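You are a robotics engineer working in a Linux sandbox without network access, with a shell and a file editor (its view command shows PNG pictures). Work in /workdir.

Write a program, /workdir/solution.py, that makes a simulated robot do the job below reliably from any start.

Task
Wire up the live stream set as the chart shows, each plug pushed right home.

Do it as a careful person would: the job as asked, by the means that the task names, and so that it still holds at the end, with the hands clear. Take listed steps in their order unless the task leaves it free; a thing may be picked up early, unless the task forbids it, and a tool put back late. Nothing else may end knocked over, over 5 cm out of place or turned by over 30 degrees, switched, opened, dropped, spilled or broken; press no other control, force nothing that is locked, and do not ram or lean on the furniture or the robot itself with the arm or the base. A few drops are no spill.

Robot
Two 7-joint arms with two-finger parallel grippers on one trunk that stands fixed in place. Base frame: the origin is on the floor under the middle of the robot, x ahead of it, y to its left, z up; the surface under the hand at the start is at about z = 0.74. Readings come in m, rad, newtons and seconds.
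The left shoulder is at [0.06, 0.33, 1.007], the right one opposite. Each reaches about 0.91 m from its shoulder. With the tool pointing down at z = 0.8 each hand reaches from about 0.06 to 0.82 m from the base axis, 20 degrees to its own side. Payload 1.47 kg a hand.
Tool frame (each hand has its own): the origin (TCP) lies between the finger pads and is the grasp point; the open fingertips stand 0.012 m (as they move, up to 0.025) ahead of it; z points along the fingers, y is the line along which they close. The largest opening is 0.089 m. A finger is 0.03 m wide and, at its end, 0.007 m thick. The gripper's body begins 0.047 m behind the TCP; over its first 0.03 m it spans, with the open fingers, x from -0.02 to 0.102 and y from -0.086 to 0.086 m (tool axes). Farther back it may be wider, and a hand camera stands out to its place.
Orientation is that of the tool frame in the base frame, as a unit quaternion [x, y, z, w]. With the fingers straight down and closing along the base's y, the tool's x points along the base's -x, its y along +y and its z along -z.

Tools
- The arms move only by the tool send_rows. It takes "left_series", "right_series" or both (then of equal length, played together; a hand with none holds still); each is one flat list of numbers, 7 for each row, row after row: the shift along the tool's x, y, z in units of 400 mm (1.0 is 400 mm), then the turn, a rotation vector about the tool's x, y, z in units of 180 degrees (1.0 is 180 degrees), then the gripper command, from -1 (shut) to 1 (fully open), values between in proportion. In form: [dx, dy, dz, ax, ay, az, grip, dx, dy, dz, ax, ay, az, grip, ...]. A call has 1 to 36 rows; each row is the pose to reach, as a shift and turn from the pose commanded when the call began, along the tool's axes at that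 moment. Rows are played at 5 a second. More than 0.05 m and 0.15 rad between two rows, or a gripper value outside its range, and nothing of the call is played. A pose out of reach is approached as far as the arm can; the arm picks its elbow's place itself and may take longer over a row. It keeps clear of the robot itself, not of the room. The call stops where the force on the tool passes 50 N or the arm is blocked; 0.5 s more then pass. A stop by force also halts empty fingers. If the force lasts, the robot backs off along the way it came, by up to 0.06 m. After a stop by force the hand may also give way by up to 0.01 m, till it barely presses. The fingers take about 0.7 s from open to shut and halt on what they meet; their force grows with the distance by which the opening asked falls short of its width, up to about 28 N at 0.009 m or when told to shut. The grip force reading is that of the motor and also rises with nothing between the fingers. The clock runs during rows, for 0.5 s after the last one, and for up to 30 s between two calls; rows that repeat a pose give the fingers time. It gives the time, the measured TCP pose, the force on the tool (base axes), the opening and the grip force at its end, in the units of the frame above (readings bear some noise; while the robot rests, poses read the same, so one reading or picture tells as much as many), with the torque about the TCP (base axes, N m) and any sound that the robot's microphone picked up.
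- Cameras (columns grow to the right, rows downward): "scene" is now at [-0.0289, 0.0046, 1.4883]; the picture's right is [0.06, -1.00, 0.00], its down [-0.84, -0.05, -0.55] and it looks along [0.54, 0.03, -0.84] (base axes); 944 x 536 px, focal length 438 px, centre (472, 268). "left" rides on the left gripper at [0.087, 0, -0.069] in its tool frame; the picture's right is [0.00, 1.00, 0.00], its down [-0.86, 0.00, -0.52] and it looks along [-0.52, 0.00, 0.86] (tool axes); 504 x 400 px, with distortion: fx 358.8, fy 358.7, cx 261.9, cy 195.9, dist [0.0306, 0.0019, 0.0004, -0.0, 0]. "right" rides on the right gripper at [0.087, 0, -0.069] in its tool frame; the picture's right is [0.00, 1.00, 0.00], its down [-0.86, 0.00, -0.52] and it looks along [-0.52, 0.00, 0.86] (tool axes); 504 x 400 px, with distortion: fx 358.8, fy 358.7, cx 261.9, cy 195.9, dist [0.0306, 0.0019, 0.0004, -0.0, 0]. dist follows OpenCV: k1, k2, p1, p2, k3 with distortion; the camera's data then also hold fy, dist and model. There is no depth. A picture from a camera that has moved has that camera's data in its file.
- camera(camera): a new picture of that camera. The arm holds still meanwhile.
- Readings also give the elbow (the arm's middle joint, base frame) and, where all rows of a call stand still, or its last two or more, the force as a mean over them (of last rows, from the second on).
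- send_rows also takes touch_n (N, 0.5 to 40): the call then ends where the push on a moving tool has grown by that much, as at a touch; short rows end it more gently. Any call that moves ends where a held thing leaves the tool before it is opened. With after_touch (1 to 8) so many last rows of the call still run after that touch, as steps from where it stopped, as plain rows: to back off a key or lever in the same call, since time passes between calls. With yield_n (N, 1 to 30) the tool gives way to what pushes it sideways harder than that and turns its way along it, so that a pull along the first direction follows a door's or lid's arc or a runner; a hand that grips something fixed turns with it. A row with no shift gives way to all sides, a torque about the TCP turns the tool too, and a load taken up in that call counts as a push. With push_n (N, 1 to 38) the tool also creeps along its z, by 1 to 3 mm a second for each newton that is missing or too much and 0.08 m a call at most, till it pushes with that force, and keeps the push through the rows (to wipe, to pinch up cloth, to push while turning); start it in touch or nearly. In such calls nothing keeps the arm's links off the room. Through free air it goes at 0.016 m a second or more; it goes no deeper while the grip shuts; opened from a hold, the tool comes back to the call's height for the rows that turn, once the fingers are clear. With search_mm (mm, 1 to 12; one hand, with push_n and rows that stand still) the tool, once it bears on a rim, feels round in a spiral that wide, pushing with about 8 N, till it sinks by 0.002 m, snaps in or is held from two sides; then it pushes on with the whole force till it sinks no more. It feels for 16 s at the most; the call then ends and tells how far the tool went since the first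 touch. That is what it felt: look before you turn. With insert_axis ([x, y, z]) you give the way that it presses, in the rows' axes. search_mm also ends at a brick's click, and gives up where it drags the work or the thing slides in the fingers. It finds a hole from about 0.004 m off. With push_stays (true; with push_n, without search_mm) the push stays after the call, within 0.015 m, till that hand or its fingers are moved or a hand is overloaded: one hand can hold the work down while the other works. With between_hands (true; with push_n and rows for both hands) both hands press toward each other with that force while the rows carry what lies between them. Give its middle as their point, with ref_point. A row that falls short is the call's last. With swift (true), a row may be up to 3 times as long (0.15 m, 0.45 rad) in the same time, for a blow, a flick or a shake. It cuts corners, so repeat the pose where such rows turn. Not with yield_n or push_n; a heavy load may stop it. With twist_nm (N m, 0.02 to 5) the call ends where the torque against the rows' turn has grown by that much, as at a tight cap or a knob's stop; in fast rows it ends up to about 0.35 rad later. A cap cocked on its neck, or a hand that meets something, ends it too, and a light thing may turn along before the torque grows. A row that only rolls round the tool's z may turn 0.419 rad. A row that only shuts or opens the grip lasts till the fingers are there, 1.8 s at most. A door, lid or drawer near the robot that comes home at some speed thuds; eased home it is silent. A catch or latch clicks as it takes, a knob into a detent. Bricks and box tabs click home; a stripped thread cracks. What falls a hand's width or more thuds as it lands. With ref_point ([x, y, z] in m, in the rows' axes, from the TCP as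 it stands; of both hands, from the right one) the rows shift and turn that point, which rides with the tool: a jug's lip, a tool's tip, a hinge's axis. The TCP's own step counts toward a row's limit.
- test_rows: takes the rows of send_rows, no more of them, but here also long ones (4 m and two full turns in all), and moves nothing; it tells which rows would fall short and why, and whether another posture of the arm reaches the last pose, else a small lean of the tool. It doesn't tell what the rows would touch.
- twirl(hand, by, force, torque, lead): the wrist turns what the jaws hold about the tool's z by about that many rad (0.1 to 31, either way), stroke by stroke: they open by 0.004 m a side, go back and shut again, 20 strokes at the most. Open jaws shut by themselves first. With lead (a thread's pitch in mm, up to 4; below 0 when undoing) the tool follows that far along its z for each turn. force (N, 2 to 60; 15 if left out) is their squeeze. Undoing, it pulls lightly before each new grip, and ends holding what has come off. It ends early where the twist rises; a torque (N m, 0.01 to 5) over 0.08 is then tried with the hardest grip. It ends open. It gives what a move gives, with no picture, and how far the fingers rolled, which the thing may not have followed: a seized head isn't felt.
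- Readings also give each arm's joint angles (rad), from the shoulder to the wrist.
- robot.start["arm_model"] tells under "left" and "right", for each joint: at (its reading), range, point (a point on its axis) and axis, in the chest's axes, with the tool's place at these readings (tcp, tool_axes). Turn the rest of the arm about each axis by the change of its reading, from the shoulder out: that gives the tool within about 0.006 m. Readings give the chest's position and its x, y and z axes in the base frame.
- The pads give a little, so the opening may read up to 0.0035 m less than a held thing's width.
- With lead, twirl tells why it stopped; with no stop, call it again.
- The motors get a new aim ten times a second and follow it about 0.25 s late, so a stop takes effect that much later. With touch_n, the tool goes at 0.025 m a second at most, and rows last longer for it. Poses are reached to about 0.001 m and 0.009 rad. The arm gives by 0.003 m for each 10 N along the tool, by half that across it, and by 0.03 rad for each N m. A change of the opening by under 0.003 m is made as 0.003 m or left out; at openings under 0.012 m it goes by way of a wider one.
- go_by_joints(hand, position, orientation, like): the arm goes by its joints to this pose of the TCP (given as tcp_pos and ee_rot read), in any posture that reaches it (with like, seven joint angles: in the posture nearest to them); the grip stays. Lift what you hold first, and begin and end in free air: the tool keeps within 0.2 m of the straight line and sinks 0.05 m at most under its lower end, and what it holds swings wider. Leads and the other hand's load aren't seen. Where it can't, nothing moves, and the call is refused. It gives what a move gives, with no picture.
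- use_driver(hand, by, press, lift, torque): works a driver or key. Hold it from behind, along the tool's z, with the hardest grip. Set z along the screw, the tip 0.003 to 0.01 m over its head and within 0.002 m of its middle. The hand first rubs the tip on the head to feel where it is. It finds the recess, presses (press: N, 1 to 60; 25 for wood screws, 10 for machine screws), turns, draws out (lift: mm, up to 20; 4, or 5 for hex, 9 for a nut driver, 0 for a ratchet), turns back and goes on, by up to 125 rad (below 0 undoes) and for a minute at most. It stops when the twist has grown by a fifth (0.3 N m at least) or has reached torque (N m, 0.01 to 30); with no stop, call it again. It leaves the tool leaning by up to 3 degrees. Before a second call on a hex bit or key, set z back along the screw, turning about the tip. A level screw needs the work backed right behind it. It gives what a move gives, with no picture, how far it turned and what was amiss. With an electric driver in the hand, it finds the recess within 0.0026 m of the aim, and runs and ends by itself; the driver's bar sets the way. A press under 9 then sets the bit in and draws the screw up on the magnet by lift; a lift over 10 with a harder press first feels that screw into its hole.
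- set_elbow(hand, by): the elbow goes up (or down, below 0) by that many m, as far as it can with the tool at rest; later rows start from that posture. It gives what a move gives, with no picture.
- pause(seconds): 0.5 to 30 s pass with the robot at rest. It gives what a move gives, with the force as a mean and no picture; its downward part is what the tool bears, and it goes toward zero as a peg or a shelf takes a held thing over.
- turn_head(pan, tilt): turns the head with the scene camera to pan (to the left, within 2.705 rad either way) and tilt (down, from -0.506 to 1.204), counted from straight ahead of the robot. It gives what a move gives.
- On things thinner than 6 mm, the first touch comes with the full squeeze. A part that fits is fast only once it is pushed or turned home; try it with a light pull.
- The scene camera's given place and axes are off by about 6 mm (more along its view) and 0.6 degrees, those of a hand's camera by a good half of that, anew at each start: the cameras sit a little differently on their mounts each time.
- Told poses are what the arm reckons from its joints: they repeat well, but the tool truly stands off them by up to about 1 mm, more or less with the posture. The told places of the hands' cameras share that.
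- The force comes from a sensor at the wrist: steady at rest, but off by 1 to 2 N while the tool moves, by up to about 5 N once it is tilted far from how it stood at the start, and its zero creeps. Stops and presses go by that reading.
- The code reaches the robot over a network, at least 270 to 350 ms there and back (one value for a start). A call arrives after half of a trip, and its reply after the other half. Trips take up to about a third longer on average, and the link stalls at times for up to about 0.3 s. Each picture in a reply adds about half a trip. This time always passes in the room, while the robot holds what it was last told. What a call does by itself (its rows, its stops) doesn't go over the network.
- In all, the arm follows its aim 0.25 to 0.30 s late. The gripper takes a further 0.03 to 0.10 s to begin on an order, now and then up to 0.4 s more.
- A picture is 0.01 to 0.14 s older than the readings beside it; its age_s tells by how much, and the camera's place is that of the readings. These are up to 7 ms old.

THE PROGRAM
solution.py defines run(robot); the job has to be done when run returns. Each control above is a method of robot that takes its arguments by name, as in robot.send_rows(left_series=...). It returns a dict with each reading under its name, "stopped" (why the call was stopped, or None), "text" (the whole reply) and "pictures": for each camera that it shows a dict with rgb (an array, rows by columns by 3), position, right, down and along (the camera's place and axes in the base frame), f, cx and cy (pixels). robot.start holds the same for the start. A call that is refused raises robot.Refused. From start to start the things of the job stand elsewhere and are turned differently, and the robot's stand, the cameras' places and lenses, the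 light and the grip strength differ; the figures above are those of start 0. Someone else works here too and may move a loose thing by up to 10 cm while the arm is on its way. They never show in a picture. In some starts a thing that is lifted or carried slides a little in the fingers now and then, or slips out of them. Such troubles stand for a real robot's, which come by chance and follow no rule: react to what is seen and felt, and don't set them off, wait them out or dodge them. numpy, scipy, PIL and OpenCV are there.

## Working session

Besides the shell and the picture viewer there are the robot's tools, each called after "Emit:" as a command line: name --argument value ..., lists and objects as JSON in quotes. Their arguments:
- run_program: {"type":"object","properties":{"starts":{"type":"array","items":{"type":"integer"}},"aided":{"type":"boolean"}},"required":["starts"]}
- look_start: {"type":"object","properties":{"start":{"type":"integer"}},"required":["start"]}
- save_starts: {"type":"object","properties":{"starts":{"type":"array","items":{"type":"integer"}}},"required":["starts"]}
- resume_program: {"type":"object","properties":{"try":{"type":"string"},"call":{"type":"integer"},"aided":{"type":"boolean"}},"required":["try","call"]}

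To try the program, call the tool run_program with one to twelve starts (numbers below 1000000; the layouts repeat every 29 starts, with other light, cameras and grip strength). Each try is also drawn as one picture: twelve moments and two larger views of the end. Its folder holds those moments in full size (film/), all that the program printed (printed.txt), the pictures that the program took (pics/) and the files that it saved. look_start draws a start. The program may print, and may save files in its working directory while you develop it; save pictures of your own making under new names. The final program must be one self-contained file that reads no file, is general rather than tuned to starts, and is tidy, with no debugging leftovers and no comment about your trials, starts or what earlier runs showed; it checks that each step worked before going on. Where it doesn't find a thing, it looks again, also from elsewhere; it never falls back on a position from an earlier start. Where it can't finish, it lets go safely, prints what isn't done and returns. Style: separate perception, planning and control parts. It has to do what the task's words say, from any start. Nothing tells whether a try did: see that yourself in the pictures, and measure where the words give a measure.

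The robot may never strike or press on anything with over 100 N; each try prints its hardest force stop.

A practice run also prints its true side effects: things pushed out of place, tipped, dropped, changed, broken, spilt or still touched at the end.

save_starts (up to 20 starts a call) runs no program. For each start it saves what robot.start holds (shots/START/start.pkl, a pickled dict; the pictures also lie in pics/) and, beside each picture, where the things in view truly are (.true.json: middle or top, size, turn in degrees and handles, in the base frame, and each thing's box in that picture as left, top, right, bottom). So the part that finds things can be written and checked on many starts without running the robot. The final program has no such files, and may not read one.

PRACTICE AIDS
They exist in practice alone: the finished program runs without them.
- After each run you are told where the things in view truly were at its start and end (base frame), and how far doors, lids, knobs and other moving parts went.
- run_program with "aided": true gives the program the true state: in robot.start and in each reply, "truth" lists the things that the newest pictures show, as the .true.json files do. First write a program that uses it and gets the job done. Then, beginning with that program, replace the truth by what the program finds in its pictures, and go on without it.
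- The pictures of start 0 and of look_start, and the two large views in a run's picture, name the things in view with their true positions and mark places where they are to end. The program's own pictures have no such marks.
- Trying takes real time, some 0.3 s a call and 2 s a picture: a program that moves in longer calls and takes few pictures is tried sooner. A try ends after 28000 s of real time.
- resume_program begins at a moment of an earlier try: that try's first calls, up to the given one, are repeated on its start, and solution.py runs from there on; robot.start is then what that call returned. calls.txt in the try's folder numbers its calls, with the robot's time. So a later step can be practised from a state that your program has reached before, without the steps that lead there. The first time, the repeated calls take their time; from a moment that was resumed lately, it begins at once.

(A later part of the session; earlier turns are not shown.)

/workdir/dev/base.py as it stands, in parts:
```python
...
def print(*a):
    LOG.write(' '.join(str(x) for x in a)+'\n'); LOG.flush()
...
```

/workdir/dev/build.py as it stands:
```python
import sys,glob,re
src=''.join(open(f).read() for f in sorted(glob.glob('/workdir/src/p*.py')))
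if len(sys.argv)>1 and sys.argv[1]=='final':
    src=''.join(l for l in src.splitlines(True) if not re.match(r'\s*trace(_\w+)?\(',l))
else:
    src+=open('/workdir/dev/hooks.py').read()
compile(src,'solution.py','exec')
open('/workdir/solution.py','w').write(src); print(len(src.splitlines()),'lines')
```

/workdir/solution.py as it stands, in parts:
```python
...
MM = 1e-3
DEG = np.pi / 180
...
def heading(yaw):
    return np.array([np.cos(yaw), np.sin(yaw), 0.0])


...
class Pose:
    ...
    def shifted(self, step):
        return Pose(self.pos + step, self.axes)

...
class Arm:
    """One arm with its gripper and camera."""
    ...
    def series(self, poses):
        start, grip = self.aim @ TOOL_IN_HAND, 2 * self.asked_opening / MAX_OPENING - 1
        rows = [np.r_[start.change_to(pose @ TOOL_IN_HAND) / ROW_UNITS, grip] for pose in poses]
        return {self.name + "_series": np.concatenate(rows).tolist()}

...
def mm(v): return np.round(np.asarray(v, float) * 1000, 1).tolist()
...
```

```bash
cd /workdir && sed -n '640,790p' runs/032_start150/log.txt | grep -v 'rank\|changed\|  creep' | sed 's/^      //' | cut -c1-215 | grep -v '^view' | head -110
```

```text
  held 0.58 [0.3, 0.1, -0.0] [-0.0, 1.2, -0.1]
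  touch [0.0, 0.6] depth 7.8 at [-6.2, -0.1, 0.0]
. l 671.0 [701.3, 111.6, 794.9] [9.5, 0.6, 0.0] err [-6.7, -2.1, 0.2] 1.1 F [-11.2, 1.5, 2.5] w 11.9 J [0.2, 0.9, 0.2, 1.1, -0.2, 1.1, -2.5] 
  gap fit 0.51 [-2.8, -0.0, -0.1] [-0.2, 1.6, -0.5]
  watch creep 6.7 (712.0, 180.5, 10.0) felt 3.0 seen 2.8 snap False
. l 677.5 [704.4, 112.4, 794.5] [9.8, 0.5, -0.1] err [-6.1, -2.3, -1.9] 0.9 F [-4.8, -2.0, -2.5] w 11.9 J [0.2, 1.0, 0.2, 1.1, -0.2, 1.1, -2.5] 
  gap fit 0.53 [-2.3, 0.1, -0.1] [-0.2, 1.7, -0.2]
  watch creep 9.0 (714.3, 180.8, 10.0) felt 2.0 seen 2.3 snap False
  DOWN
. l 684.1 [710.6, 113.5, 793.4] [9.9, 0.0, -0.5] err [-4.4, -1.5, 0.4] 0.4 F [-6.2, 0.1, 2.2] w 11.9 J [0.2, 1.0, 0.2, 1.1, -0.2, 1.1, -2.6] 
  gap fit 0.54 [-1.4, 0.0, -0.1] [-0.1, 0.1, 0.3]
  watch creep 14.3 (719.5, 181.8, 10.0) felt 0.9 seen 1.4 snap False
. l 686.1 [709.2, 113.7, 793.4] [9.9, -0.1, -0.4] err [-1.3, 0.4, 0.0] 0.2 F [2.5, -1.9, -2.7] w 11.9 J [0.2, 1.0, 0.2, 1.1, -0.2, 1.1, -2.5] 
. l 688.3 [709.2, 113.8, 793.4] [9.9, -0.1, -0.4] err [-1.3, 0.5, 0.0] 0.2 F [-0.2, 0.8, 0.2] w 23.5 J [0.2, 1.0, 0.2, 1.1, -0.2, 1.1, -2.5] 
. l 689.7 [707.8, 113.4, 846.8] [9.9, 0.1, -0.3] err [-2.8, 0.4, -0.2] 0.2 F [-0.3, 0.7, -0.5] w 23.5 J [0.2, 0.9, 0.3, 1.1, -0.2, 1.2, -2.6] 
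. l 691.8 [701.9, 111.6, 848.4] [9.9, -0.1, 0.1] err [0.5, -0.1, 1.4] 0.2 F [-0.6, 1.0, 0.1] w 88.7 J [0.2, 0.9, 0.3, 1.1, -0.2, 1.2, -2.5] 
inspect green lead to mixer LIVE (719.5, 181.8, 10.0) (717.9, 182.1, 12.3)
  gap fit 0.7 [-4.8, 0.4, -0.0] [-0.0, 3.4, -1.8]
test left [719.5, 118.8, 793.6] [12.3, 0.0, -11.2] every row is in reach
. l 695.1 [708.0, 112.2, 818.5] [12.4, 0.4, 0.2] err [0.2, -0.1, -0.5] 0.5 F [-0.4, 0.9, 0.1] w 23.5 J [0.2, 0.9, 0.2, 1.1, -0.2, 1.2, -2.5] 
. l 697.4 [708.5, 112.5, 794.2] [12.4, -0.1, 0.1] err [0.7, 0.1, 0.2] 0.2 F [-0.1, 0.7, 0.3] w 23.5 J [0.2, 1.0, 0.2, 1.1, -0.2, 1.1, -2.5] 
. l 699.1 [707.4, 111.7, 793.6] [12.4, -0.3, -0.0] err [-0.5, -0.5, -0.4] 0.3 F [-2.0, 0.2, 0.1] w 11.9 J [0.2, 1.0, 0.2, 1.1, -0.2, 1.1, -2.5] 
  width 11.9 z -0.4
. l 705.3 [714.2, 112.1, 793.8] [12.0, 0.1, -0.2] err [-2.4, -2.4, -1.1] 0.4 F [-5.2, -1.9, -0.0] w 11.9 J [0.2, 1.0, 0.3, 1.1, -0.2, 1.1, -2.5] 
  gap fit 0.5 [-2.8, 0.2, -0.1] [-0.1, 0.7, 0.0]
  watch creep 19.6 (723.5, 181.5, 12.3) felt 3.9 seen 2.8 snap False
  HAUL
. l 707.4 [714.1, 111.9, 793.6] [12.2, -0.2, -0.0] err [-0.1, -0.2, -0.2] 0.4 F [-1.8, 0.9, -0.1] w 11.9 J [0.2, 1.0, 0.3, 1.1, -0.2, 1.1, -2.5] 
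. l 708.9 [713.3, 112.1, 793.4] [12.2, -0.6, -0.2] err [2.1, 0.2, -0.4] 0.7 F [5.0, 0.5, -0.1] w 11.9 J [0.2, 1.0, 0.3, 1.1, -0.3, 1.1, -2.5] 
  gap fit 0.52 [-3.3, -0.0, -0.0] [-0.2, 0.5, -0.1]
  watch creep 19.0 (722.9, 181.7, 12.3) felt 4.0 seen 3.3 snap False
. l 711.2 [711.3, 112.6, 793.2] [12.2, -0.6, -0.1] err [3.3, 1.1, -0.6] 0.7 F [6.0, 1.1, -0.2] w 11.9 J [0.2, 1.0, 0.3, 1.1, -0.3, 1.1, -2.5] 
  gap fit 0.57 [-3.6, -0.0, -0.1] [-0.1, -0.5, 0.1]
  watch creep 17.6 (721.2, 182.3, 12.3) felt 4.4 seen 3.6 snap False
. l 713.5 [708.1, 112.8, 793.6] [12.1, -0.3, -0.3] err [3.2, 2.0, -0.2] 0.5 F [5.4, 3.0, 0.1] w 11.9 J [0.2, 1.0, 0.3, 1.1, -0.2, 1.1, -2.5] 
  gap fit 0.55 [-4.5, -0.3, -0.1] [-0.0, -0.6, 0.0]
  watch creep 15.9 (719.4, 182.7, 12.3) felt 5.9 seen 4.5 snap False
. l 715.8 [708.1, 112.8, 793.6] [12.1, -0.3, -0.2] err [0.0, 0.0, 0.0] 0.1 F [0.2, 1.9, 0.0] w 11.9 J [0.2, 1.0, 0.3, 1.1, -0.2, 1.1, -2.5] 
  DOWN
. l 721.4 [713.7, 112.4, 792.5] [11.9, -0.2, -0.6] err [-2.8, -4.5, 1.6] 0.4 F [-5.4, -2.4, 2.5] w 11.9 J [0.2, 1.0, 0.3, 1.1, -0.2, 1.1, -2.5] 
  gap fit 0.53 [-3.8, -0.2, -0.0] [-0.1, -0.9, -0.4]
  watch creep 19.2 (723.0, 181.7, 12.3) felt 3.8 seen 3.8 snap False
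. l 723.5 [713.6, 112.4, 792.4] [11.9, -0.3, -0.6] err [-0.1, 0.0, -0.1] 0.1 F [0.3, -0.5, -0.1] w 11.9 J [0.2, 1.0, 0.3, 1.1, -0.2, 1.1, -2.5] 
swung right [590.5, -139.1, 899.8] [0.1, -0.8, -0.2] [ 0.124  0.386  0.255  1.747 -0.11   1.026 -1.934]
test left [723.1, 124.2, 789.5] [12.1, -0.5, -32.0] every row is in reach
test right [767.9, 91.1, 815.1] [-63.2, 62.0, 43.2] every row is in reach
  hold green lead to mixer LIVE right roll -0.45 spot [32.5, -82.5] z [-0.32 -0.88  0.34] cam [-0.21  0.42  0.88] room 10.9
. l 730.0 [711.8, 120.3, 790.3] [11.9, -0.4, -26.7] err [-0.2, 0.2, -0.1] 0.4 F [-0.6, 2.9, 0.6] w 11.9 J [-0.2, 0.9, 0.6, 1.5, 0.0, 0.7, -2.8] 
. r 734.5 [666.9, 42.3, 870.9] [-63.0, 61.9, 43.2] err [-1.4, -0.9, -0.5] 0.3 F [-1.4, 3.8, -1.6] w 0.0 J [-0.3, 1.0, 1.0, 1.7, 1.3, 0.3, -2.7] 
. r 740.9 [767.6, 90.6, 842.0] [-63.5, 62.0, 43.0] err [0.2, -0.2, 0.5] 0.1 F [-1.1, 3.7, -1.7] w 0.0 J [0.1, 1.2, 0.7, 1.1, 1.0, 0.4, -2.3] 
  steady touch [0.8, -0.8, 1.9]
. r 744.4 [768.9, 90.5, 831.1] [-64.6, 61.5, 42.1] err [-4.5, 1.8, 1.5] 0.7 F [-7.1, 4.2, 1.1] w 0.0 J [0.1, 1.3, 0.7, 1.0, 1.0, 0.4, -2.3] 
. r 745.8 [769.0, 90.8, 830.4] [-64.9, 60.9, 41.9] err [-8.9, 3.8, 2.9] 1.2 F [-12.0, 6.4, 2.4] w 0.0 J [0.1, 1.3, 0.7, 1.0, 1.0, 0.4, -2.3] 
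. r 747.3 [769.7, 90.6, 830.4] [-65.1, 60.8, 41.8] err [-12.1, 6.1, 4.4] 1.4 F [-12.1, 5.3, 7.8] w 0.0 J [0.1, 1.3, 0.7, 1.0, 1.0, 0.4, -2.3] 
. r 748.6 [770.0, 90.6, 830.4] [-64.6, 60.6, 42.4] err [-15.4, 7.8, 4.7] 1.5 F [-20.3, 6.9, 7.5] w 0.0 J [0.1, 1.3, 0.7, 1.0, 1.0, 0.4, -2.3] 
. r 749.7 [770.0, 90.6, 830.5] [-64.2, 60.5, 42.8] err [-16.3, 9.1, 5.1] 1.5 F [-19.9, 10.3, 4.1] w 0.0 J [0.1, 1.3, 0.7, 1.0, 1.0, 0.4, -2.3] 
. r 750.8 [770.2, 90.6, 830.6] [-64.3, 60.5, 42.9] err [-17.3, 10.0, 6.0] 1.6 F [-21.9, 10.0, 6.9] w 0.0 J [0.1, 1.3, 0.7, 1.0, 1.0, 0.4, -2.3] 
. l 756.5 [715.1, 120.3, 790.6] [11.5, 0.1, -26.7] err [-6.4, -3.9, -2.5] 0.8 F [-6.0, -1.4, -1.5] w 11.9 J [-0.2, 0.9, 0.6, 1.4, -0.0, 0.7, -2.8] 
  gap fit 0.52 [-3.7, -0.1, -0.0] [-0.1, 0.4, -1.0]
  watch creep 21.0 (724.8, 181.7, 12.8) felt 3.2 seen 3.7 snap False
. l 763.1 [721.6, 121.4, 790.4] [11.4, 0.1, -26.8] err [-6.7, -4.1, -3.6] 0.9 F [-5.5, -1.8, -1.6] w 11.9 J [-0.2, 1.0, 0.6, 1.4, -0.0, 0.7, -2.8] 
  gap fit 0.56 [-2.1, 0.2, -0.1] [-0.1, -0.2, -0.3]
  watch creep 26.2 (730.0, 182.2, 12.8) felt 1.8 seen 2.1 snap False
. l 765.4 [721.5, 121.4, 790.4] [11.5, 0.2, -26.8] err [-0.1, 0.0, 0.0] 0.1 F [-0.1, 1.3, -0.1] w 11.9 J [-0.2, 1.0, 0.6, 1.4, -0.0, 0.7, -2.8] 
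. r 767.7 [769.8, 90.7, 830.5] [-63.9, 60.6, 43.0] err [-0.0, -0.4, 0.0] 0.3 F [-2.5, 3.9, -0.8] w 0.0 J [0.1, 1.3, 0.7, 1.0, 1.0, 0.4, -2.3] 
. r 769.0 [767.4, 91.7, 841.7] [-62.0, 62.1, 44.5] err [-0.0, -0.7, -0.6] 0.6 F [-1.2, 3.6, -1.7] w 0.0 J [0.1, 1.3, 0.7, 1.1, 1.0, 0.4, -2.3] 
. r 773.4 [591.2, -139.6, 901.8] [-45.4, 0.1, -0.3] err [0.8, 0.1, 2.0] 0.3 F [0.3, 0.1, 0.2] w 0.0 J [0.1, 0.4, 0.3, 1.7, -0.1, 1.0, -1.9] 
. l 775.5 [722.5, 113.8, 792.4] [11.7, 0.4, -1.3] err [-0.7, 0.3, -0.0] 0.5 F [-0.5, 0.6, 0.7] w 11.9 J [0.1, 1.0, 0.3, 1.0, -0.3, 1.1, -2.5] 
. r 780.4 [300.9, -501.0, 980.2] [-64.6, 0.1, 0.1] err [1.3, 0.4, 0.2] 0.4 F [0.2, 0.2, 0.1] w 88.7 J [-0.3, -0.6, -0.2, 2.6, -0.1, 1.2, -2.5] 
. l 782.5 [722.4, 113.8, 792.4] [10.9, 0.1, -1.3] err [-0.8, 0.3, -0.0] 0.4 F [-0.4, 0.6, -0.1] w 23.5 J [0.1, 1.0, 0.3, 1.0, -0.3, 1.1, -2.5] 
. l 784.0 [721.9, 113.2, 846.3] [10.9, 0.2, -1.2] err [-1.4, -0.1, -0.7] 0.4 F [-0.3, 0.5, -0.5] w 23.5 J [0.1, 1.0, 0.3, 0.9, -0.3, 1.2, -2.5] 
. l 786.3 [716.2, 112.1, 847.3] [12.9, 0.0, -0.2] err [1.0, 0.7, 0.3] 0.2 F [-0.6, 0.5, -0.3] w 88.4 J [0.2, 1.0, 0.3, 1.0, -0.3, 1.2, -2.5] 
inspect green lead to mixer LIVE (730.0, 182.2, 12.8) (729.2, 182.1, 16.0)
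  gap fit 0.71 [-6.1, 0.3, -0.0] [-0.0, 2.6, -2.3]
test left [734.8, 119.1, 793.6] [16.0, 0.0, -11.2] left hand would fall short: row 1 (row 1: the arm is stretched; short by 0.019 m and 0.07 rad; another posture of the arm reaches the last pose)
test left [731.5, 118.0, 793.4] [17.6, -7.8, -11.3] every row is in reach
. l 790.3 [715.2, 109.2, 818.7] [16.1, -8.1, 0.2] err [-0.5, -0.2, 0.3] 0.3 F [-0.4, -0.0, -0.4] w 24.5 J [0.2, 0.9, 0.3, 1.3, -0.4, 1.0, -2.3] 
. l 792.6 [719.9, 110.2, 793.6] [16.1, -8.1, 0.2] err [0.7, -0.5, -0.3] 0.3 F [-0.1, 0.0, -0.3] w 24.5 J [0.2, 0.9, 0.3, 1.2, -0.4, 0.9, -2.3] 
. l 794.3 [719.9, 110.7, 793.1] [16.2, -8.1, -0.3] err [0.8, -0.0, -0.8] 0.3 F [0.4, -0.2, -0.7] w 11.9 J [0.2, 0.9, 0.3, 1.2, -0.4, 0.9, -2.3] 
  width 11.9 z -0.7
. l 800.8 [726.2, 111.0, 793.6] [15.6, -7.4, 0.3] err [-3.3, -3.3, -0.5] 0.7 F [-5.4, -3.8, 0.4] w 11.9 J [0.2, 0.9, 0.3, 1.2, -0.3, 1.0, -2.4] 
  gap fit 0.51 [-4.0, 0.1, -0.0] [-0.4, 0.6, -0.3]
  watch creep 30.7 (734.2, 181.4, 16.0) felt 3.8 seen 4.0 snap False
  HAUL
. l 802.9 [726.2, 111.0, 793.6] [15.5, -7.4, 0.1] err [0.0, 0.0, 0.0] 0.2 F [-1.2, -1.1, -0.0] w 11.9 J [0.2, 0.9, 0.3, 1.2, -0.3, 1.0, -2.4] 
. l 804.4 [726.0, 111.1, 793.5] [15.7, -7.8, -0.0] err [2.8, 0.2, -0.5] 0.4 F [3.6, -1.8, -0.7] w 11.9 J [0.2, 0.9, 0.3, 1.2, -0.3, 0.9, -2.4] 
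  gap fit 0.47 [-4.2, 0.1, -0.0] [-0.3, 1.1, -0.5]
  watch creep 30.4 (733.8, 181.4, 16.0) felt 3.5 seen 4.2 snap False
. l 806.7 [723.3, 111.5, 793.3] [15.8, -7.8, -0.0] err [3.3, 1.3, -0.7] 0.4 F [4.6, -1.3, -0.9] w 11.9 J [0.2, 0.9, 0.3, 1.2, -0.4, 0.9, -2.3] 
  gap fit 0.53 [-4.5, 0.1, -0.0] [-0.3, -0.1, -0.1]
  watch creep 28.3 (731.4, 182.0, 16.0) felt 3.9 seen 4.5 snap False
. l 809.0 [720.5, 111.6, 793.4] [15.9, -7.8, 0.1] err [3.6, 2.2, -0.7] 0.4 F [5.4, -0.5, -1.0] w 11.9 J [0.2, 0.9, 0.3, 1.2, -0.4, 0.9, -2.3] 
  gap fit 0.49 [-5.4, -0.0, -0.0] [-0.3, 0.1, -0.1]
  watch creep 26.8 (729.6, 182.8, 16.0) felt 5.1 seen 5.4 snap False
. l 811.3 [718.2, 111.6, 793.2] [16.0, -7.8, 0.2] err [4.4, 2.8, -1.0] 0.5 F [5.6, 0.5, -1.0] w 11.9 J [0.2, 0.9, 0.3, 1.2, -0.4, 0.9, -2.3] 
  gap fit 0.51 [-6.1, -0.1, -0.1] [-0.4, 0.3, -0.2]
  watch creep 24.7 (727.5, 182.9, 16.0) felt 5.2 seen 6.1 snap False
. l 813.5 [718.2, 111.7, 793.2] [15.8, -7.8, 0.1] err [0.0, 0.1, -0.0] 0.3 F [0.3, -0.3, -0.3] w 11.9 J [0.2, 0.9, 0.3, 1.2, -0.4, 0.9, -2.3] 
  DOWN
. l 819.2 [723.7, 111.5, 792.5] [15.6, -7.5, -0.1] err [-2.7, -3.7, 2.4] 0.6 F [-4.3, -1.3, 2.8] w 11.9 J [0.2, 0.9, 0.3, 1.2, -0.4, 0.9, -2.3] 
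  gap fit 0.58 [-5.1, 0.1, -0.1] [-0.2, -1.1, -0.4]
  watch creep 28.8 (732.0, 182.1, 16.0) felt 4.1 seen 5.1 snap False
. l 821.3 [723.7, 111.5, 792.6] [15.5, -7.4, 0.0] err [0.0, -0.0, 0.1] 0.2 F [-0.2, 0.1, -0.1] w 11.9 J [0.2, 0.9, 0.3, 1.2, -0.4, 0.9, -2.3] 
. l 823.0 [723.7, 111.5, 792.6] [15.5, -7.4, 0.0] err [0.0, -0.0, 0.1] 0.2 F [-0.1, -0.1, -0.2] w 23.5 J [0.2, 0.9, 0.3, 1.2, -0.4, 0.9, -2.3] 
. l 824.6 [724.5, 112.0, 846.5] [15.5, -7.4, 0.0] err [0.8, 0.3, -0.6] 0.2 F [-0.2, 0.1, -0.4] w 23.5 J [0.2, 0.9, 0.3, 1.2, -0.3, 1.1, -2.4] 
. l 827.5 [721.2, 110.6, 847.4] [15.9, 0.0, -0.3] err [-0.1, 0.3, 0.4] 0.4 F [-0.3, 0.5, -0.1] w 88.7 J [0.2, 1.0, 0.3, 0.9, -0.3, 1.3, -2.4] 
inspect green lead to mixer LIVE (732.0, 182.1, 16.0) (731.4, 182.2, 16.6)
  gap fit 0.73 [-5.7, 0.1, -0.0] [-0.0, 1.7, -0.9]
test left [737.6, 119.3, 793.6] [16.6, 0.0, -11.2] left hand would fall short: row 1 (row 1: the arm is stretched; short by 0.024 m and 0.087 rad; another posture of the arm reaches the last pose)
test left [734.3, 118.2, 793.4] [18.1, -7.8, -11.3] every row is in reach
```

```bash
cd /workdir && awk '$0 ~ /7[2-5][0-9]\.[0-9]/' runs/032_start150/calls.txt | cut -c1-150 | head -24; cat dev/x6.py | head -40; grep -n 'view' runs/032_start150/log.txt | awk -F: '$1>640 && $1<740' | tr '\n' ' '
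```

```text
349 721.4 s send_rows
350 721.8 s camera
351 723.5 s send_rows
352 726.6 s go_by_joints
353 727.0 s test_rows
354 727.9 s test_rows
355 730.0 s send_rows
356 734.5 s send_rows
357 740.9 s send_rows
358 742.9 s send_rows
359 744.4 s send_rows
360 745.8 s send_rows
361 747.3 s send_rows
362 748.6 s send_rows
363 749.7 s send_rows
364 750.8 s send_rows
365 756.5 s send_rows
366 756.9 s camera

class LiftEffort(Effort):
    def bearing_on(self, kind): return self.bearing
GENTLE = LiftEffort((9.0, 11.0), -4.0, 1.0, 2.0 * MM)
def run(robot):
    job = Job(robot)
    job.prepare()
    for link in (CHART[1], CHART[8], CHART[9]):
        for _ in range(3):
            if link in job.unfinished():
                job.step([link])
    job.stand_clear()
    print([str(l) for l in job.gaps if l not in job.felt_home])
644:      view 101 left 649:      view 102 left 655:      view 103 left 663:      view 104 left 671:      view 105 left 673:      view 106 left 680:      view 107 left 685:      view 108 left 690:      view 109 left 697:      view 110 left 718:      view 111 left 723:      view 112 left 736:      view 113 left 
```

```bash
cd /workdir && cp -r src src_run032 && cat > dev/x7.py <<'EOF'

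def run(robot):
    L, R = Arm(robot, "left"), Arm(robot, "right")
    def show(tag, r):
        print(tag, 'L', mm(r['left_tcp_pos']), r['left_contact_force'], 'R', mm(r['right_tcp_pos']), r['right_contact_force'], r.get('right_ft_torque'), r.get('heard'), r.get('stopped'))
    for i in range(6):
        show('head', robot.turn_head(pan=0.15, tilt=0.75))
    show('pause', robot.pause(seconds=1.0))
    robot.camera(camera="scene"); robot.camera(camera="right"); robot.camera(camera="left")
    L.asked_opening = 0.0
    for i in range(10):
        goal = L.aim.shifted(1.5 * MM * heading(12 * DEG))
        r = robot.send_rows(**L.series([goal])); L.aim = goal
        show('push', r)
    robot.camera(camera="scene"); robot.camera(camera="right"); robot.camera(camera="left")
EOF
python3 dev/build.py && cat dev/x7.py >> solution.py
```

```text
2142 lines
```

Emit:
resume_program --try "032_start150" --call 364

```text
start 150: the program ran to its end; ended at 771 s after 23 calls; force stops 0; side effects: stream mixer is still touched; stream hub is still touched; stream green lead a is still touched; picture: runs/033_start150/film.png
truly, at the start (base frame, m): purple lead middle [0.505, 0.294, 0.743]; purple plug middle [0.627, 0.357, 0.747], turned -85.0 degrees; purple plug middle [0.638, 0.249, 0.747], turned -86.0 degrees; red lead middle [0.488, 0.242, 0.743]; red plug middle [0.607, 0.291, 0.745], turned -92.0 degrees; red plug middle [0.6, 0.183, 0.745], turned -93.0 degrees; green lead middle [0.491, 0.055, 0.743]; green plug middle [0.621, 0.037, 0.746], turned -122.0 degrees; green plug middle [0.563, -0.054, 0.746], turned -122.0 degrees; blue lead middle [0.496, -0.205, 0.743]; blue plug middle [0.609, -0.145, 0.745], turned -87.0 degrees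; blue plug middle [0.615, -0.253, 0.745], turned -87.0 degrees; yellow lead middle [0.384, -0.161, 0.74]; yellow plug middle [0.516, -0.136, 0.746], turned -102.0 degrees; yellow plug middle [0.478, -0.244, 0.747], turned -103.0 degrees; mixer middle [0.768, 0.19, 0.779], turned -80.0 degrees
truly, at the end (base frame, m): purple lead middle [0.586, 0.282, 0.756]; purple plug middle [0.716, 0.355, 0.774], turned -78.0 degrees; purple plug middle [0.702, 0.24, 0.774], turned -74.0 degrees; red lead middle [0.599, 0.089, 0.756]; red plug middle [0.719, 0.153, 0.773], turned -74.0 degrees; red plug middle [0.709, 0.029, 0.774], turned -100.0 degrees; green lead middle [0.558, 0.076, 0.748]; green plug middle [0.73, 0.112, 0.773], turned -77.0 degrees; green plug middle [0.564, -0.059, 0.746], turned -133.0 degrees; blue lead middle [0.579, -0.104, 0.756]; blue plug middle [0.699, -0.017, 0.774], turned -98.0 degrees; blue plug middle [0.674, -0.213, 0.773], turned -92.0 degrees; yellow lead middle [0.509, -0.298, 0.75]; yellow plug middle [0.506, -0.135, 0.747], turned -26.0 degrees; yellow plug middle [0.675, -0.345, 0.774], turned -90.0 degrees; mixer middle [0.786, 0.195, 0.779], turned -74.0 degrees
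head L [712.8, 120.2, 790.9] [-0.3, 1.7, -0.7] R [769.5, 91.0, 830.2] [0.3, 1.8, 22.9] [-1.68, 0.85, -0.08] None None
head L [712.8, 120.2, 790.9] [0.3, 1.4, -0.6] R [769.6, 91.0, 830.2] [-0.7, 1.1, 23.2] [-1.61, 0.85, -0.18] None None
head L [712.8, 120.2, 790.9] [2.1, 0.8, -0.7] R [769.6, 91.0, 830.2] [-2.1, 0.3, 23.8] [-1.74, 0.89, -0.06] None None
head L [712.8, 120.2, 790.9] [2.8, 0.5, -0.6] R [769.6, 91.0, 830.2] [-2.1, -0.2, 24.1] [-1.81, 0.91, 0.22] None None
head L [712.8, 120.2, 790.9] [2.7, 0.5, -0.7] R [769.6, 91.0, 830.2] [-0.7, 0.2, 24.0] [-1.8, 0.87, 0.48] None None
head L [712.8, 120.2, 790.9] [-0.7, 2.0, -0.7] R [769.7, 91.0, 830.2] [2.2, 2.0, 22.7] [-1.6, 0.76, 0.34] None None
pause L [712.7, 120.2, 790.9] [-0.1, 1.5, -0.7] R [769.7, 91.0, 830.2] [-0.6, 0.8, 22.8] [-1.47, 0.8, -0.15] None None
push L [712.7, 120.2, 791.0] [-3.6, 1.9, -0.6] R [769.7, 91.0, 830.2] [-1.2, 0.6, 23.7] [-1.82, 0.9, 0.0] None None
push L [712.8, 120.2, 791.0] [-8.2, 3.1, 1.3] R [769.7, 91.0, 830.2] [2.1, 1.9, 22.4] [-1.6, 0.76, 0.3] None None
push L [712.8, 120.3, 791.1] [-12.9, 3.9, 3.4] R [769.7, 91.0, 830.2] [2.0, 1.9, 22.4] [-1.65, 0.78, 0.13] None None
push L [713.2, 120.0, 791.0] [-11.6, 3.2, 2.1] R [769.8, 90.9, 830.2] [-0.4, 0.7, 22.9] [-1.72, 0.85, 0.13] None None
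push L [714.6, 119.7, 791.0] [-11.3, 1.5, 0.8] R [769.8, 90.9, 830.2] [0.0, 1.1, 23.7] [-2.1, 0.98, -0.06] None None
push L [715.5, 119.5, 790.8] [-13.4, 3.1, 2.9] R [769.9, 90.9, 830.2] [1.5, 1.5, 22.6] [-1.69, 0.8, 0.25] None None
push L [716.2, 119.5, 790.6] [-17.1, 3.7, 5.6] R [769.9, 90.9, 830.2] [3.6, 2.7, 21.5] [-1.56, 0.72, 0.23] None None
push L [717.7, 119.2, 790.3] [-15.3, 2.7, 3.7] R [770.0, 90.8, 830.2] [1.8, 1.6, 22.3] [-1.67, 0.79, 0.14] None None
push L [719.8, 118.8, 789.9] [-13.5, 1.1, 2.7] R [770.0, 90.8, 830.2] [2.7, 1.9, 22.5] [-1.87, 0.84, 0.19] None None
push L [720.8, 118.7, 790.0] [-13.6, 0.8, 1.8] R [769.9, 90.8, 830.2] [3.1, 2.3, 21.9] [-1.75, 0.78, 0.0] None None
```

```bash
cd /workdir; wc -l src/*.py; cat src/p4_planning.py
```

```text
   250 src/p0_models.py
   179 src/p1_camera.py
   289 src/p2_devices.py
   218 src/p3_plugs.py
   403 src/p4_planning.py
   773 src/p5_control.py
  2112 total
# =============================================================================
# Planning
#
# A hand's pose has its origin at the TCP, x where a held plug points and z up the wrist.
# =============================================================================

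TRAVEL_Z = TABLE_Z + 0.082 + FINGER_LENGTH       # the finger ends then pass over the devices' bases
CAMERA_IN_HAND = np.array([-0.087, 0.0, 0.069])
PLUG_LOOKS = ((-0.125, 0.0, 0.19), (-0.055, 0.045, 0.18), (-0.055, -0.045, 0.18))    # of the camera, from a plug
LEANS = (0.0, 8 * DEG, 15 * DEG)                 # leaning the fingers forward lengthens the reach
TILTS = (-5 * DEG, 30 * DEG)                     # how far a hand may follow a plug that points up or down
SKEWS = np.array([0, 10, -10, 20, -20, 30, -30]) * DEG      # of the fingers, against a plug
FIRM_SETBACKS = (5 * MM, 8 * MM, 11 * MM)        # of the fingers' front edges, behind a plug's shoulder
LOOSE_SETBACKS = tuple(np.array([0, -6, -12, -18, 17, 23, 29]) * MM)
TAUT_SPAN = 0.22                                 # between sockets farther apart, a cord has little slack
HAND_MARGIN = 5 * MM                             # the least room between the two hands
# Where to try for a socket, to the left of and above its middle: a held plug droops a little.
AIM_OFFSETS = np.array([(0, 0.6), (0, 2.1), (1.6, 0.4), (-1.6, 0.4), (0, -1), (0, 3.5), (1.8, 2.2), (-1.8, 2.2),
                        (1.8, -1.5), (-1.8, -1.5)]) * MM


def hand_for(place):
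    return "left" if place[1] > 0 else "right"


def level_hand(place, yaw=0.0):
    return Pose(np.array(place, float), turn(yaw))


def parking_pose(hand):
    return level_hand([0.30, 0.50 * SIDE[hand], 0.98], 65 * DEG * SIDE[hand])


def raised(pose):
    return pose.shifted(UP * max(TRAVEL_Z - pose.pos[2], 0.0))


@lru_cache(maxsize=None)
def hand_points(opening):
    """Points on the outside of a hand: its fingers, its body, its camera and its wrist."""
    fingers = [box_points(box, (4, 2, 3)) * MM * [-1, side, 1] + [0, side * opening / 2, -FINGER_LENGTH]
               for box in FINGER_BOXES for side in (1, -1)]
    half_width = max(0.042 + opening / 2, 0.052)
    body = box_points(((-0.02, 0.02), (-half_width, half_width), (0.047, 0.12)), (3, 9, 6))
    camera = box_points(((-0.11, -0.07), (-0.016, 0.016), (0.055, 0.1)), (4, 3, 4))
    strut = np.linspace((-0.1, 0.0, 0.11), (-0.045, 0.0, 0.135), 5)
    wrist = [np.interp(height, (0.08, 0.16), (0.035, 0.047)) * heading(yaw) + height * UP
             for yaw in np.arange(18) * 20 * DEG for height in np.linspace(0.08, 0.3, 12)]
    return np.vstack([*fingers, body, camera, strut, wrist])


def clearance(pose, opening, devices):
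    points = pose.to_outer(hand_points(round(opening, 3)))
    return min((device.distance(points) for device in devices), default=np.inf)


def kept_clear(pose, devices):
    """A pose, drawn back toward the robot as far as it takes to keep the open hand off the devices."""
    while clearance(pose, MAX_OPENING, devices) < 8 * MM:
        pose = pose.shifted([-5 * MM, 0.0, 0.0])
    return pose


def hand_angles(hand, pose):
    """Yaw, pitch and roll, with the yaw in the range that this wrist can turn through."""
    angles = Rotation.from_matrix(pose.axes).as_euler("ZYX")
    middle = 80 * DEG * SIDE[hand]
    return np.r_[middle + wrap(angles[0] - middle), angles[1:]]


def interpolate(hand, poses, step, turn_step=0.12):
    """The poses after the first, with as many between them as the steps call for."""
    path = []
    for start, end in zip(poses, poses[1:]):
        first, shift = hand_angles(hand, start), end.pos - start.pos
        swing = hand_angles(hand, end) - first
        count = int(max(np.linalg.norm(shift) / step, np.linalg.norm(swing) / turn_step)) + 1
        path += [Pose(start.pos + share * shift, turn(*(first + share * swing)))
                 for share in np.arange(1, count + 1) / count]
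    return path


def route(hand, start, goal, devices):
    """Waypoints: up, across in front of the devices, and down."""
    across = interpolate(hand, [raised(start), raised(goal)], 0.038, 0.115)[:-1]
    return [raised(start), *(kept_clear(pose, devices) for pose in across), raised(goal), goal]


def plug_look_pose(place, offset, devices):
    camera = np.r_[place[:2], TABLE_Z] + offset
    return kept_clear(level_hand(camera - CAMERA_IN_HAND), devices)


def front_look_pose(place, yaw, distance, devices):
    """Where an open hand sees a front from, a distance before a place on it."""
    return kept_clear(raised(level_hand(place, yaw).ahead(-distance)), devices)


def pair_up(links, plugs, devices):
    """Give each of a lead's loose plugs one of its empty sockets, so that the cord needn't cross itself."""
    count = min(len(links), len(plugs))

    def travel(order):
        return sum(np.sum((devices[link.device].seat(link.label).pos - plug.middle) ** 2)
                   for link, plug in zip(order, plugs))
    return list(zip(min(permutations(links, count), key=travel), plugs))


def cord_course(first, second):
    """About where the cord comes to lie between two plugs: a curve that leaves both straight back."""
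    share = np.linspace(0, 1, 40)[:, None]
    for pull in np.arange(0.02, 0.3, 0.01):
        a, b, c, d = first.tail, first.tail - pull * first.pose.axes[:, 0], second.tail - pull * second.pose.axes[:, 0], second.tail
        course = (1 - share) ** 3 * a + 3 * share * (1 - share) * ((1 - share) * b + share * c) + share ** 3 * d
        if np.linalg.norm(np.diff(course, axis=0), axis=1).sum() > CORD_LENGTH:
            break
    return course


def burying(first, second, loose):
    """About how many loose plugs of other leads the cord between two plugs would come to cover."""
    course = cord_course(first, second)
    distances = [np.linalg.norm((course - plug.middle)[:, :2], axis=1).min() for plug in loose if plug.lead != first.lead]
    return float(np.exp(-(np.array(distances) / 0.028) ** 2).sum())


def fencing(first, second, errands):
    """How badly the cord between two plugs would hinder others by hanging taut across them, from 0 to 1.

    The errands are pairs of a loose plug and the seat that it belongs in. It is worst for one that has to get out.
    """
    right, left = sorted((first.pose.pos[1], second.pose.pos[1]))
    fenced = [0.5 if right < seat.pos[1] < left else 1.0 for plug, seat in errands
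              if plug.lead != first.lead and right - 0.03 < plug.middle[1] < left + 0.03]
    return max(fenced, default=0.0) if left - right > TAUT_SPAN else 0.0


@dataclass(frozen=True, eq=False)
class Grasp:
    pose: Pose               # of the hand
    opening: float           # with which the fingers go down
    hold: Pose               # the plug in the hand's frame, once the fingers have squared it up
    cost: float
    free: bool               # no other cord is in the fingers' way
    firm: bool               # fit to push the plug home with

    def hand_at(self, plug_pose):
        return plug_pose @ self.hold.inverse()


def finger_room(cords, width, needed):
    """The best gap for one finger beside a thing: (cost, gap, whether no cord is in its way).

    The cords are points seen from the middle of the fingers' ends, with y toward this finger. A lead that is off
    the table is held by a socket, and pressing on it would lever its plug out: the cost of that is infinite.
    """
    along, out, height = abs(cords[:, 0]), cords[:, 1] - width / 2, cords[:, 2]
    options = []
    for spare, cost in ((5 * MM, 0.0), (3.5 * MM, 0.3), (2.5 * MM, 0.8), (1.7 * MM, 1.5)):
        gap = needed + spare
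        at_end = (along < FINGER_WIDTH / 2 + 1.5 * MM) & (out < gap + FINGER_THICKNESS + 1.5 * MM)
        at_joint = (along < 9 * MM) & (out < gap + 16 * MM) & (height > 10 * MM)
        blocking = height[(at_end | at_joint) & (out > -width / 2) & (height > -1.5 * MM)]
        harmful = np.sum(blocking > 16 * MM) >= 5
        options.append((np.inf if harmful else cost + 0.5 * len(blocking), gap, len(blocking) < 5))
    return min(options)


def pinch(ends, width, skew, cords, lead):
    """How the fingers fit about a piece of a lead: (the hand's pose, its opening, a cost, whether they are free)."""
    own = ends.to_inner(cords[lead])
    local = np.vstack([own[abs(own[:, 1]) > width / 2 + 3 * MM],
                       *(ends.to_inner(points) for other, points in cords.items() if other != lead)])
    needed = FINGER_WIDTH / 2 * np.tan(abs(skew)) + width / 2 * (1 / np.cos(skew) - 1)
    (left_cost, left, left_free), (right_cost, right, right_free) = (
        finger_room(local * [1, side, 1], width, needed) for side in (1, -1))
    pose = ends.ahead(0.0, (left - right) / 2, FINGER_LENGTH)
    return pose, width + left + right, left_cost + right_cost, left_free and right_free


def body_grasps(plug, cords, lean):
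    """All ways to take a plug by its body. The hand tilts with a plug that doesn't lie level."""
    pitch = -np.arcsin(plug.pose.axes[2, 0])
    tilt = np.clip(pitch, *TILTS)
    for skew, setback, lift in product(SKEWS, FIRM_SETBACKS + LOOSE_SETBACKS, (1.5 * MM, 4.8 * MM)):
        behind = setback + FINGER_WIDTH / 2
        spot = Pose(plug.pose.to_outer([-behind, 0.0, 0.0]), turn(plug.pose.yaw + skew, tilt - lean))
        lowest = TABLE_Z + lift + abs(np.sin(tilt - lean)) * FINGER_WIDTH / 2
        depth = min((spot.pos[2] - lowest) / np.cos(tilt - lean), 6.5 * MM)      # of the fingers' ends, past its axis
        if depth > (0.5 * MM if plug.kind.is_round else -1.5 * MM):
            ends = spot.ahead(0.0, 0.0, -depth)
            pose, opening, cost, free = pinch(ends, plug.kind.width, skew, cords, plug.lead)
            hold = ends.ahead(0.0, 0.0, FINGER_LENGTH).inverse() @ Pose(spot.pos, turn(ends.yaw, pitch)).ahead(behind)
            cost += abs(skew) / (8 * DEG) + abs(setback - FIRM_SETBACKS[0]) / (4 * MM) + lift / (1.5 * MM)
            held = min(depth / np.tan(lean + 0.01) if plug.kind.is_round else np.inf, FINGER_WIDTH / 2)
            held += min(plug.kind.length - behind, FINGER_WIDTH / 2)
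            firm = free and setback in FIRM_SETBACKS and abs(pitch - tilt) < 10 * DEG and held > 9 * MM
            yield Grasp(pose, opening, hold, cost, free, firm)


def cord_grasps(plug, cords):
    """All ways to take a plug by its cord, which is reckoned to pull straight."""
    pieces = follow_cord(plug, cords[plug.lead])
    steps = np.diff([pose.pos[:2] for pose in (plug.pose, *pieces)], axis=0)
    for piece, behind in list(zip(pieces, np.cumsum(np.linalg.norm(steps, axis=1))))[1:]:
        pose, opening, cost, free = pinch(piece.ahead(0.0, 0.0, 0.5 * MM), CORD_WIDTH + 3 * MM, 0.0, cords, plug.lead)
        hold = level_hand([behind, 0.0, plug.kind.height / 2 - FINGER_LENGTH])
        yield Grasp(pose, opening, hold, cost + (behind - plug.kind.length / 2) / (6 * MM), free, False)


def shortlist(grasps, devices):
    """The best of some grasps for each turn of the wrist, as far as they keep off the devices; best first."""
    chosen = []
    for grasp in sorted(grasps, key=lambda grasp: (not grasp.free, grasp.cost)):
        if (grasp.cost < np.inf and all(abs(wrap(grasp.pose.yaw - other.pose.yaw)) > 8 * DEG for other in chosen)
                and clearance(grasp.pose, grasp.opening, devices) > 3 * MM):
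            chosen.append(grasp)
    return chosen


def firm_grasps(plug, cords, devices, lean):
    return shortlist((grasp for grasp in body_grasps(plug, cords, lean) if grasp.firm), devices)


def loose_grasps(plug, cords, devices, by_cord):
    """Ways to take a plug that will do to move it, with the hand either way round."""
    grasps = [*cord_grasps(plug, cords), *(() if by_cord else body_grasps(plug, cords, 0.0))]
    about = Pose(np.zeros(3), turn(np.pi))
    grasps += [replace(grasp, pose=grasp.pose @ about, hold=about @ grasp.hold, cost=grasp.cost + 4) for grasp in grasps]
    return shortlist((replace(grasp, firm=False) for grasp in grasps), devices)


def socket_grasp(kind, plug_pose, lean):
    """The way to take a plug that sticks in its socket."""
    ends = plug_pose.ahead(-FIRM_SETBACKS[0] - FINGER_WIDTH / 2, 0.0, -5 * MM).pos
    pose = Pose(ends, turn(plug_pose.yaw, -lean)).ahead(0.0, 0.0, FINGER_LENGTH)
    return Grasp(pose, kind.width + 0.012, pose.inverse() @ plug_pose, 0.0, True, True)


def lay_down_poses(plug, seat):
    """Where a plug might be put down: (cost, pose). Best before its socket, else back from where it lies."""
    def lying(pose):
        return Pose(np.r_[pose.pos[:2], TABLE_Z + plug.kind.height / 2], pose.axes)
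    for ahead, left in product(np.arange(0.04, 0.23, 0.02), np.arange(-0.10, 0.101, 0.02)):
        yield np.hypot(ahead - 0.07, left), lying(seat.ahead(-plug.kind.pin_length - ahead, left))
    for back, swing in product(np.arange(0.04, 0.15, 0.02), np.arange(-60, 61, 15) * DEG):
        yield 1 + abs(back - 0.08), lying(Pose(plug.pose.pos, turn(plug.pose.yaw + swing)).ahead(-back))


def resting_places(view, plug, grasp, seat, devices, anchor=None):
    """Poses for a held plug on a free part of the table; best first.

    The anchor is the lead's other plug, if that sits in a socket and mustn't be tugged at.
    """
    hand = grasp.hold.inverse().pos
    tether = CORD_LENGTH - 0.02 - max(abs(hand[0]) - plug.kind.length - SLEEVE_LENGTH, 0.0)
    room = np.vstack([table_grid(middle, reach, 2 * MM, 0.0)
                      for middle, reach in (((-0.015, 0.0), (0.033, 0.028)), (hand, (0.02, 0.028)))])

    def suits_anchor(pose):
        return (np.linalg.norm(raised(grasp.hand_at(pose)).pos - anchor.tail) < tether
                and np.linalg.norm((plug.at(pose).middle - anchor.tail)[:2]) > 0.05)
    others, places = view.any_lead(but=plug.lead), []
    for cost, pose in lay_down_poses(plug, seat):
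        points = pose.to_outer(room)
        if (anchor is None or suits_anchor(pose)) and min(device.distance(points) for device in devices) > 0.015:
            taken = np.mean([view.sample(others, points + height * UP) > 0.25 for height in (0.0, 0.02)])
            places.append((cost + 5 * taken, pose))
    return [pose for _, pose in sorted(places, key=lambda place: place[0])]


def would_hook(plug, cords):
    """Whether a cord lies across a plug's pin."""
    ahead, left, _ = plug.pose.to_inner(np.vstack(list(cords.values()))).T
    return np.sum((abs(left) < 6 * MM) & (ahead > -FIRM_SETBACKS[-1]) & (ahead < plug.kind.pin_length + 3 * MM)) > 10


def drawn_out(pose, plug, devices):
    """Where a hand goes first with a plug that it has taken, to draw it from under any cord instead of lifting that."""
    poses = (pose.shifted(0.012 * UP - distance * heading(plug.pose.yaw)) for distance in (0.05, 0.03))
    return next((drawn for drawn in poses if clearance(drawn, 0.03, devices) > 0.01), pose)


def over_table(pose):
    """A hand's pose at the height where its fingers just clear the table, also once they have opened a little."""
    return pose.shifted((TABLE_Z + 3 * MM - pose.to_outer(hand_points(0.02))[:, 2].min()) * UP)


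def spare_reach(hand, pose):
    """About how much farther than to this pose an arm can stretch, from where its wrist would be."""
    x, y, z = pose.to_inner(SHOULDER[hand]) - 0.247 * UP
    return 0.635 - np.hypot(np.hypot(x, y) - 0.076, z)


def pressing_poses(hand, device, label):
    """Ways to set the shut fingers on a device's top, leaning in from the hand's own side: (cost, pose).

    The nearer they are to the line on which the plug is pushed, the less the device can swing round.
    """
    kind, fingers = device.kind, hand_points(0.0)[hand_points(0.0)[:, 2] < -0.02]
    edge = kind.width / 2 - 10 * MM
    spots = box_points(((10 * MM, kind.depth - 0.02), (-edge, edge), (FRONT_TOP, FRONT_TOP)), (5, 7, 1))
    for bearing, lean, spin in product((90, 100, 110, 120, 130), (25, 40, 55, 62, 70), range(0, 151, 15)):
        tilt = Rotation.from_rotvec(lean * DEG * heading((bearing * SIDE[hand] + 90) * DEG))
        axes = tilt.as_matrix() @ turn(spin * DEG * SIDE[hand])
        ends = fingers @ axes.T
        lowest = ends[ends[:, 2] < ends[:, 2].min() + 2 * MM].mean(axis=0)
        for spot in spots:
            off_line = abs(spot[1] + kind.socket(label).offset)
            pose = Pose(device.frame.to_outer(spot) - lowest, axes)
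            spare = spare_reach(hand, pose)
            if spare > 0:
                yield (off_line / 0.04 + abs(spot[0] - kind.depth / 2) / 0.06 + lean / 60 + spin / 180
                       + max(0.035 - spare, 0.0) / (8 * MM)), pose


def waiting_pose(hand, device, devices):
    """Where a hand waits that is to hold a device: before the row, well to its own side of the other hand."""
    aside = max(device.y * SIDE[hand] + 0.32, 0.0)
    return level_hand([min(other.x for other in devices) - 0.10, aside * SIDE[hand], 0.90], 45 * DEG * SIDE[hand])


def approaches(hand, start, pose):
    """Ways to a pose on a device: from the start to a place before it, one beside it, one just over it, and onto it."""
    hover = pose.shifted(0.012 * UP)
    for beside in (hover.shifted([-0.02, 0.05 * SIDE[hand], 0.013]), hover.ahead(0.0, 0.0, 0.07)):
        yield [start, beside.shifted([-0.08, 0.0, 0.015]), beside, hover, pose]


def steadying_ways(hand, start, device, label, devices, other_hand):
    """Ways to poses in which a hand can hold a device down, clear of the points of the other hand; best first."""
    neighbours, other_hand = [other for other in devices if other is not device], KDTree(other_hand)

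    def room(pose):
        return other_hand.query(pose.to_outer(hand_points(0.0)), distance_upper_bound=0.05)[0].min()

    def fits(pose):
        points = pose.to_outer(hand_points(0.0))
        return (points[:, 2].min() > TABLE_Z + 0.055 and points[:, 0].max() < device.x + device.kind.depth
                and device.distance(points + 6 * MM * UP) > 4.5 * MM and clearance(pose, 0.0, neighbours) > 0.012)

    def is_free(way):
        return all(room(step) > HAND_MARGIN and clearance(step, 0.0, devices) > 6 * MM
                   for step in interpolate(hand, way[:-1], 0.015))
    options = [(cost + max(0.03 - room(pose), 0.0) / (6 * MM), pose)
               for cost, pose in pressing_poses(hand, device, label) if fits(pose) and room(pose) > HAND_MARGIN]
    offered = []
    for _, pose in sorted(options, key=lambda option: option[0]):
        if all(np.linalg.norm(pose.change_to(other)[3:]) > 12 * DEG for other in offered):
            for way in islice(filter(is_free, approaches(hand, start, pose)), 1):
                offered.append(pose)
                yield way


def arm_give(hand, place):
    """How far an arm gives for each newton, as a matrix: most in the direction in which it swings sideways."""
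    reach = place - SHOULDER[hand]
    axes = turn(np.arctan2(reach[1], reach[0]))
    return axes @ np.diag([0.42, 0.85, 0.3]) @ axes.T * MM


@dataclass(frozen=True)
class Effort:
    """How a plug is pushed."""
    forces: tuple            # the next one is used after each stroke that gains little
    bearing: float           # a downward force on the plug, with which its device clings better to the table
    rocking: float           # as a share of the full swing
    creep: float             # how far the device may give way

    def bearing_on(self, kind):
        """A round plug binds when it is borne down on, as it is even by the hand's own sag."""
        return self.bearing - 3.0 * kind.is_round


GENTLE = Effort((9.0, 11.0), 0.0, 1.0, 1.5 * MM)
BEARING_DOWN = Effort((11.0, 14.0, 17.0, 20.0), 12.0, 1.0, 3 * MM)
STEADIED = Effort((14.0, 18.0, 22.0, 26.0, 26.0), 0.0, 0.5, 5 * MM)
UNSTEADIED = Effort((14.0, 17.0, 20.0, 23.0), 18.0, 0.5, 8 * MM)


def stroke(kind, start, load, advance, swings, rocking):
    """Poses of a plug that is pushed on while it is rocked, which eases it in before its device slides away.

    The push builds up at once by the load (a shift), and goes on evenly by the advance.
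    """
    swing = rocking * np.array([0.195, 0.0, 0.0] if kind.is_round else [0.0, 0.06, 0.0])
    pivot, rows = 3.5 * MM, 8 * swings
    return [start.shifted(load * min(row / 3, 1.0)).ahead(pivot + advance * row / rows)
            .nudged(np.r_[0.0, 0.0, 0.0, swing * np.sin(row * np.pi / 4)]).ahead(-pivot)
            for row in range(1, rows + 1)]


def rocked_poses(kind, plug_pose, rocking=1.0):
    """The farthest poses that pushing a plug home calls for."""
    return stroke(kind, plug_pose.ahead(8 * MM), 0.0, 0.0, 1, rocking)[1::4]


def has_entered(kind, gap):
    return gap < kind.pin_length - 1.5 * MM


def stays_in(kind, gap):
    return gap < kind.pin_length - (4.5 if kind.is_round else 3.0) * MM
```

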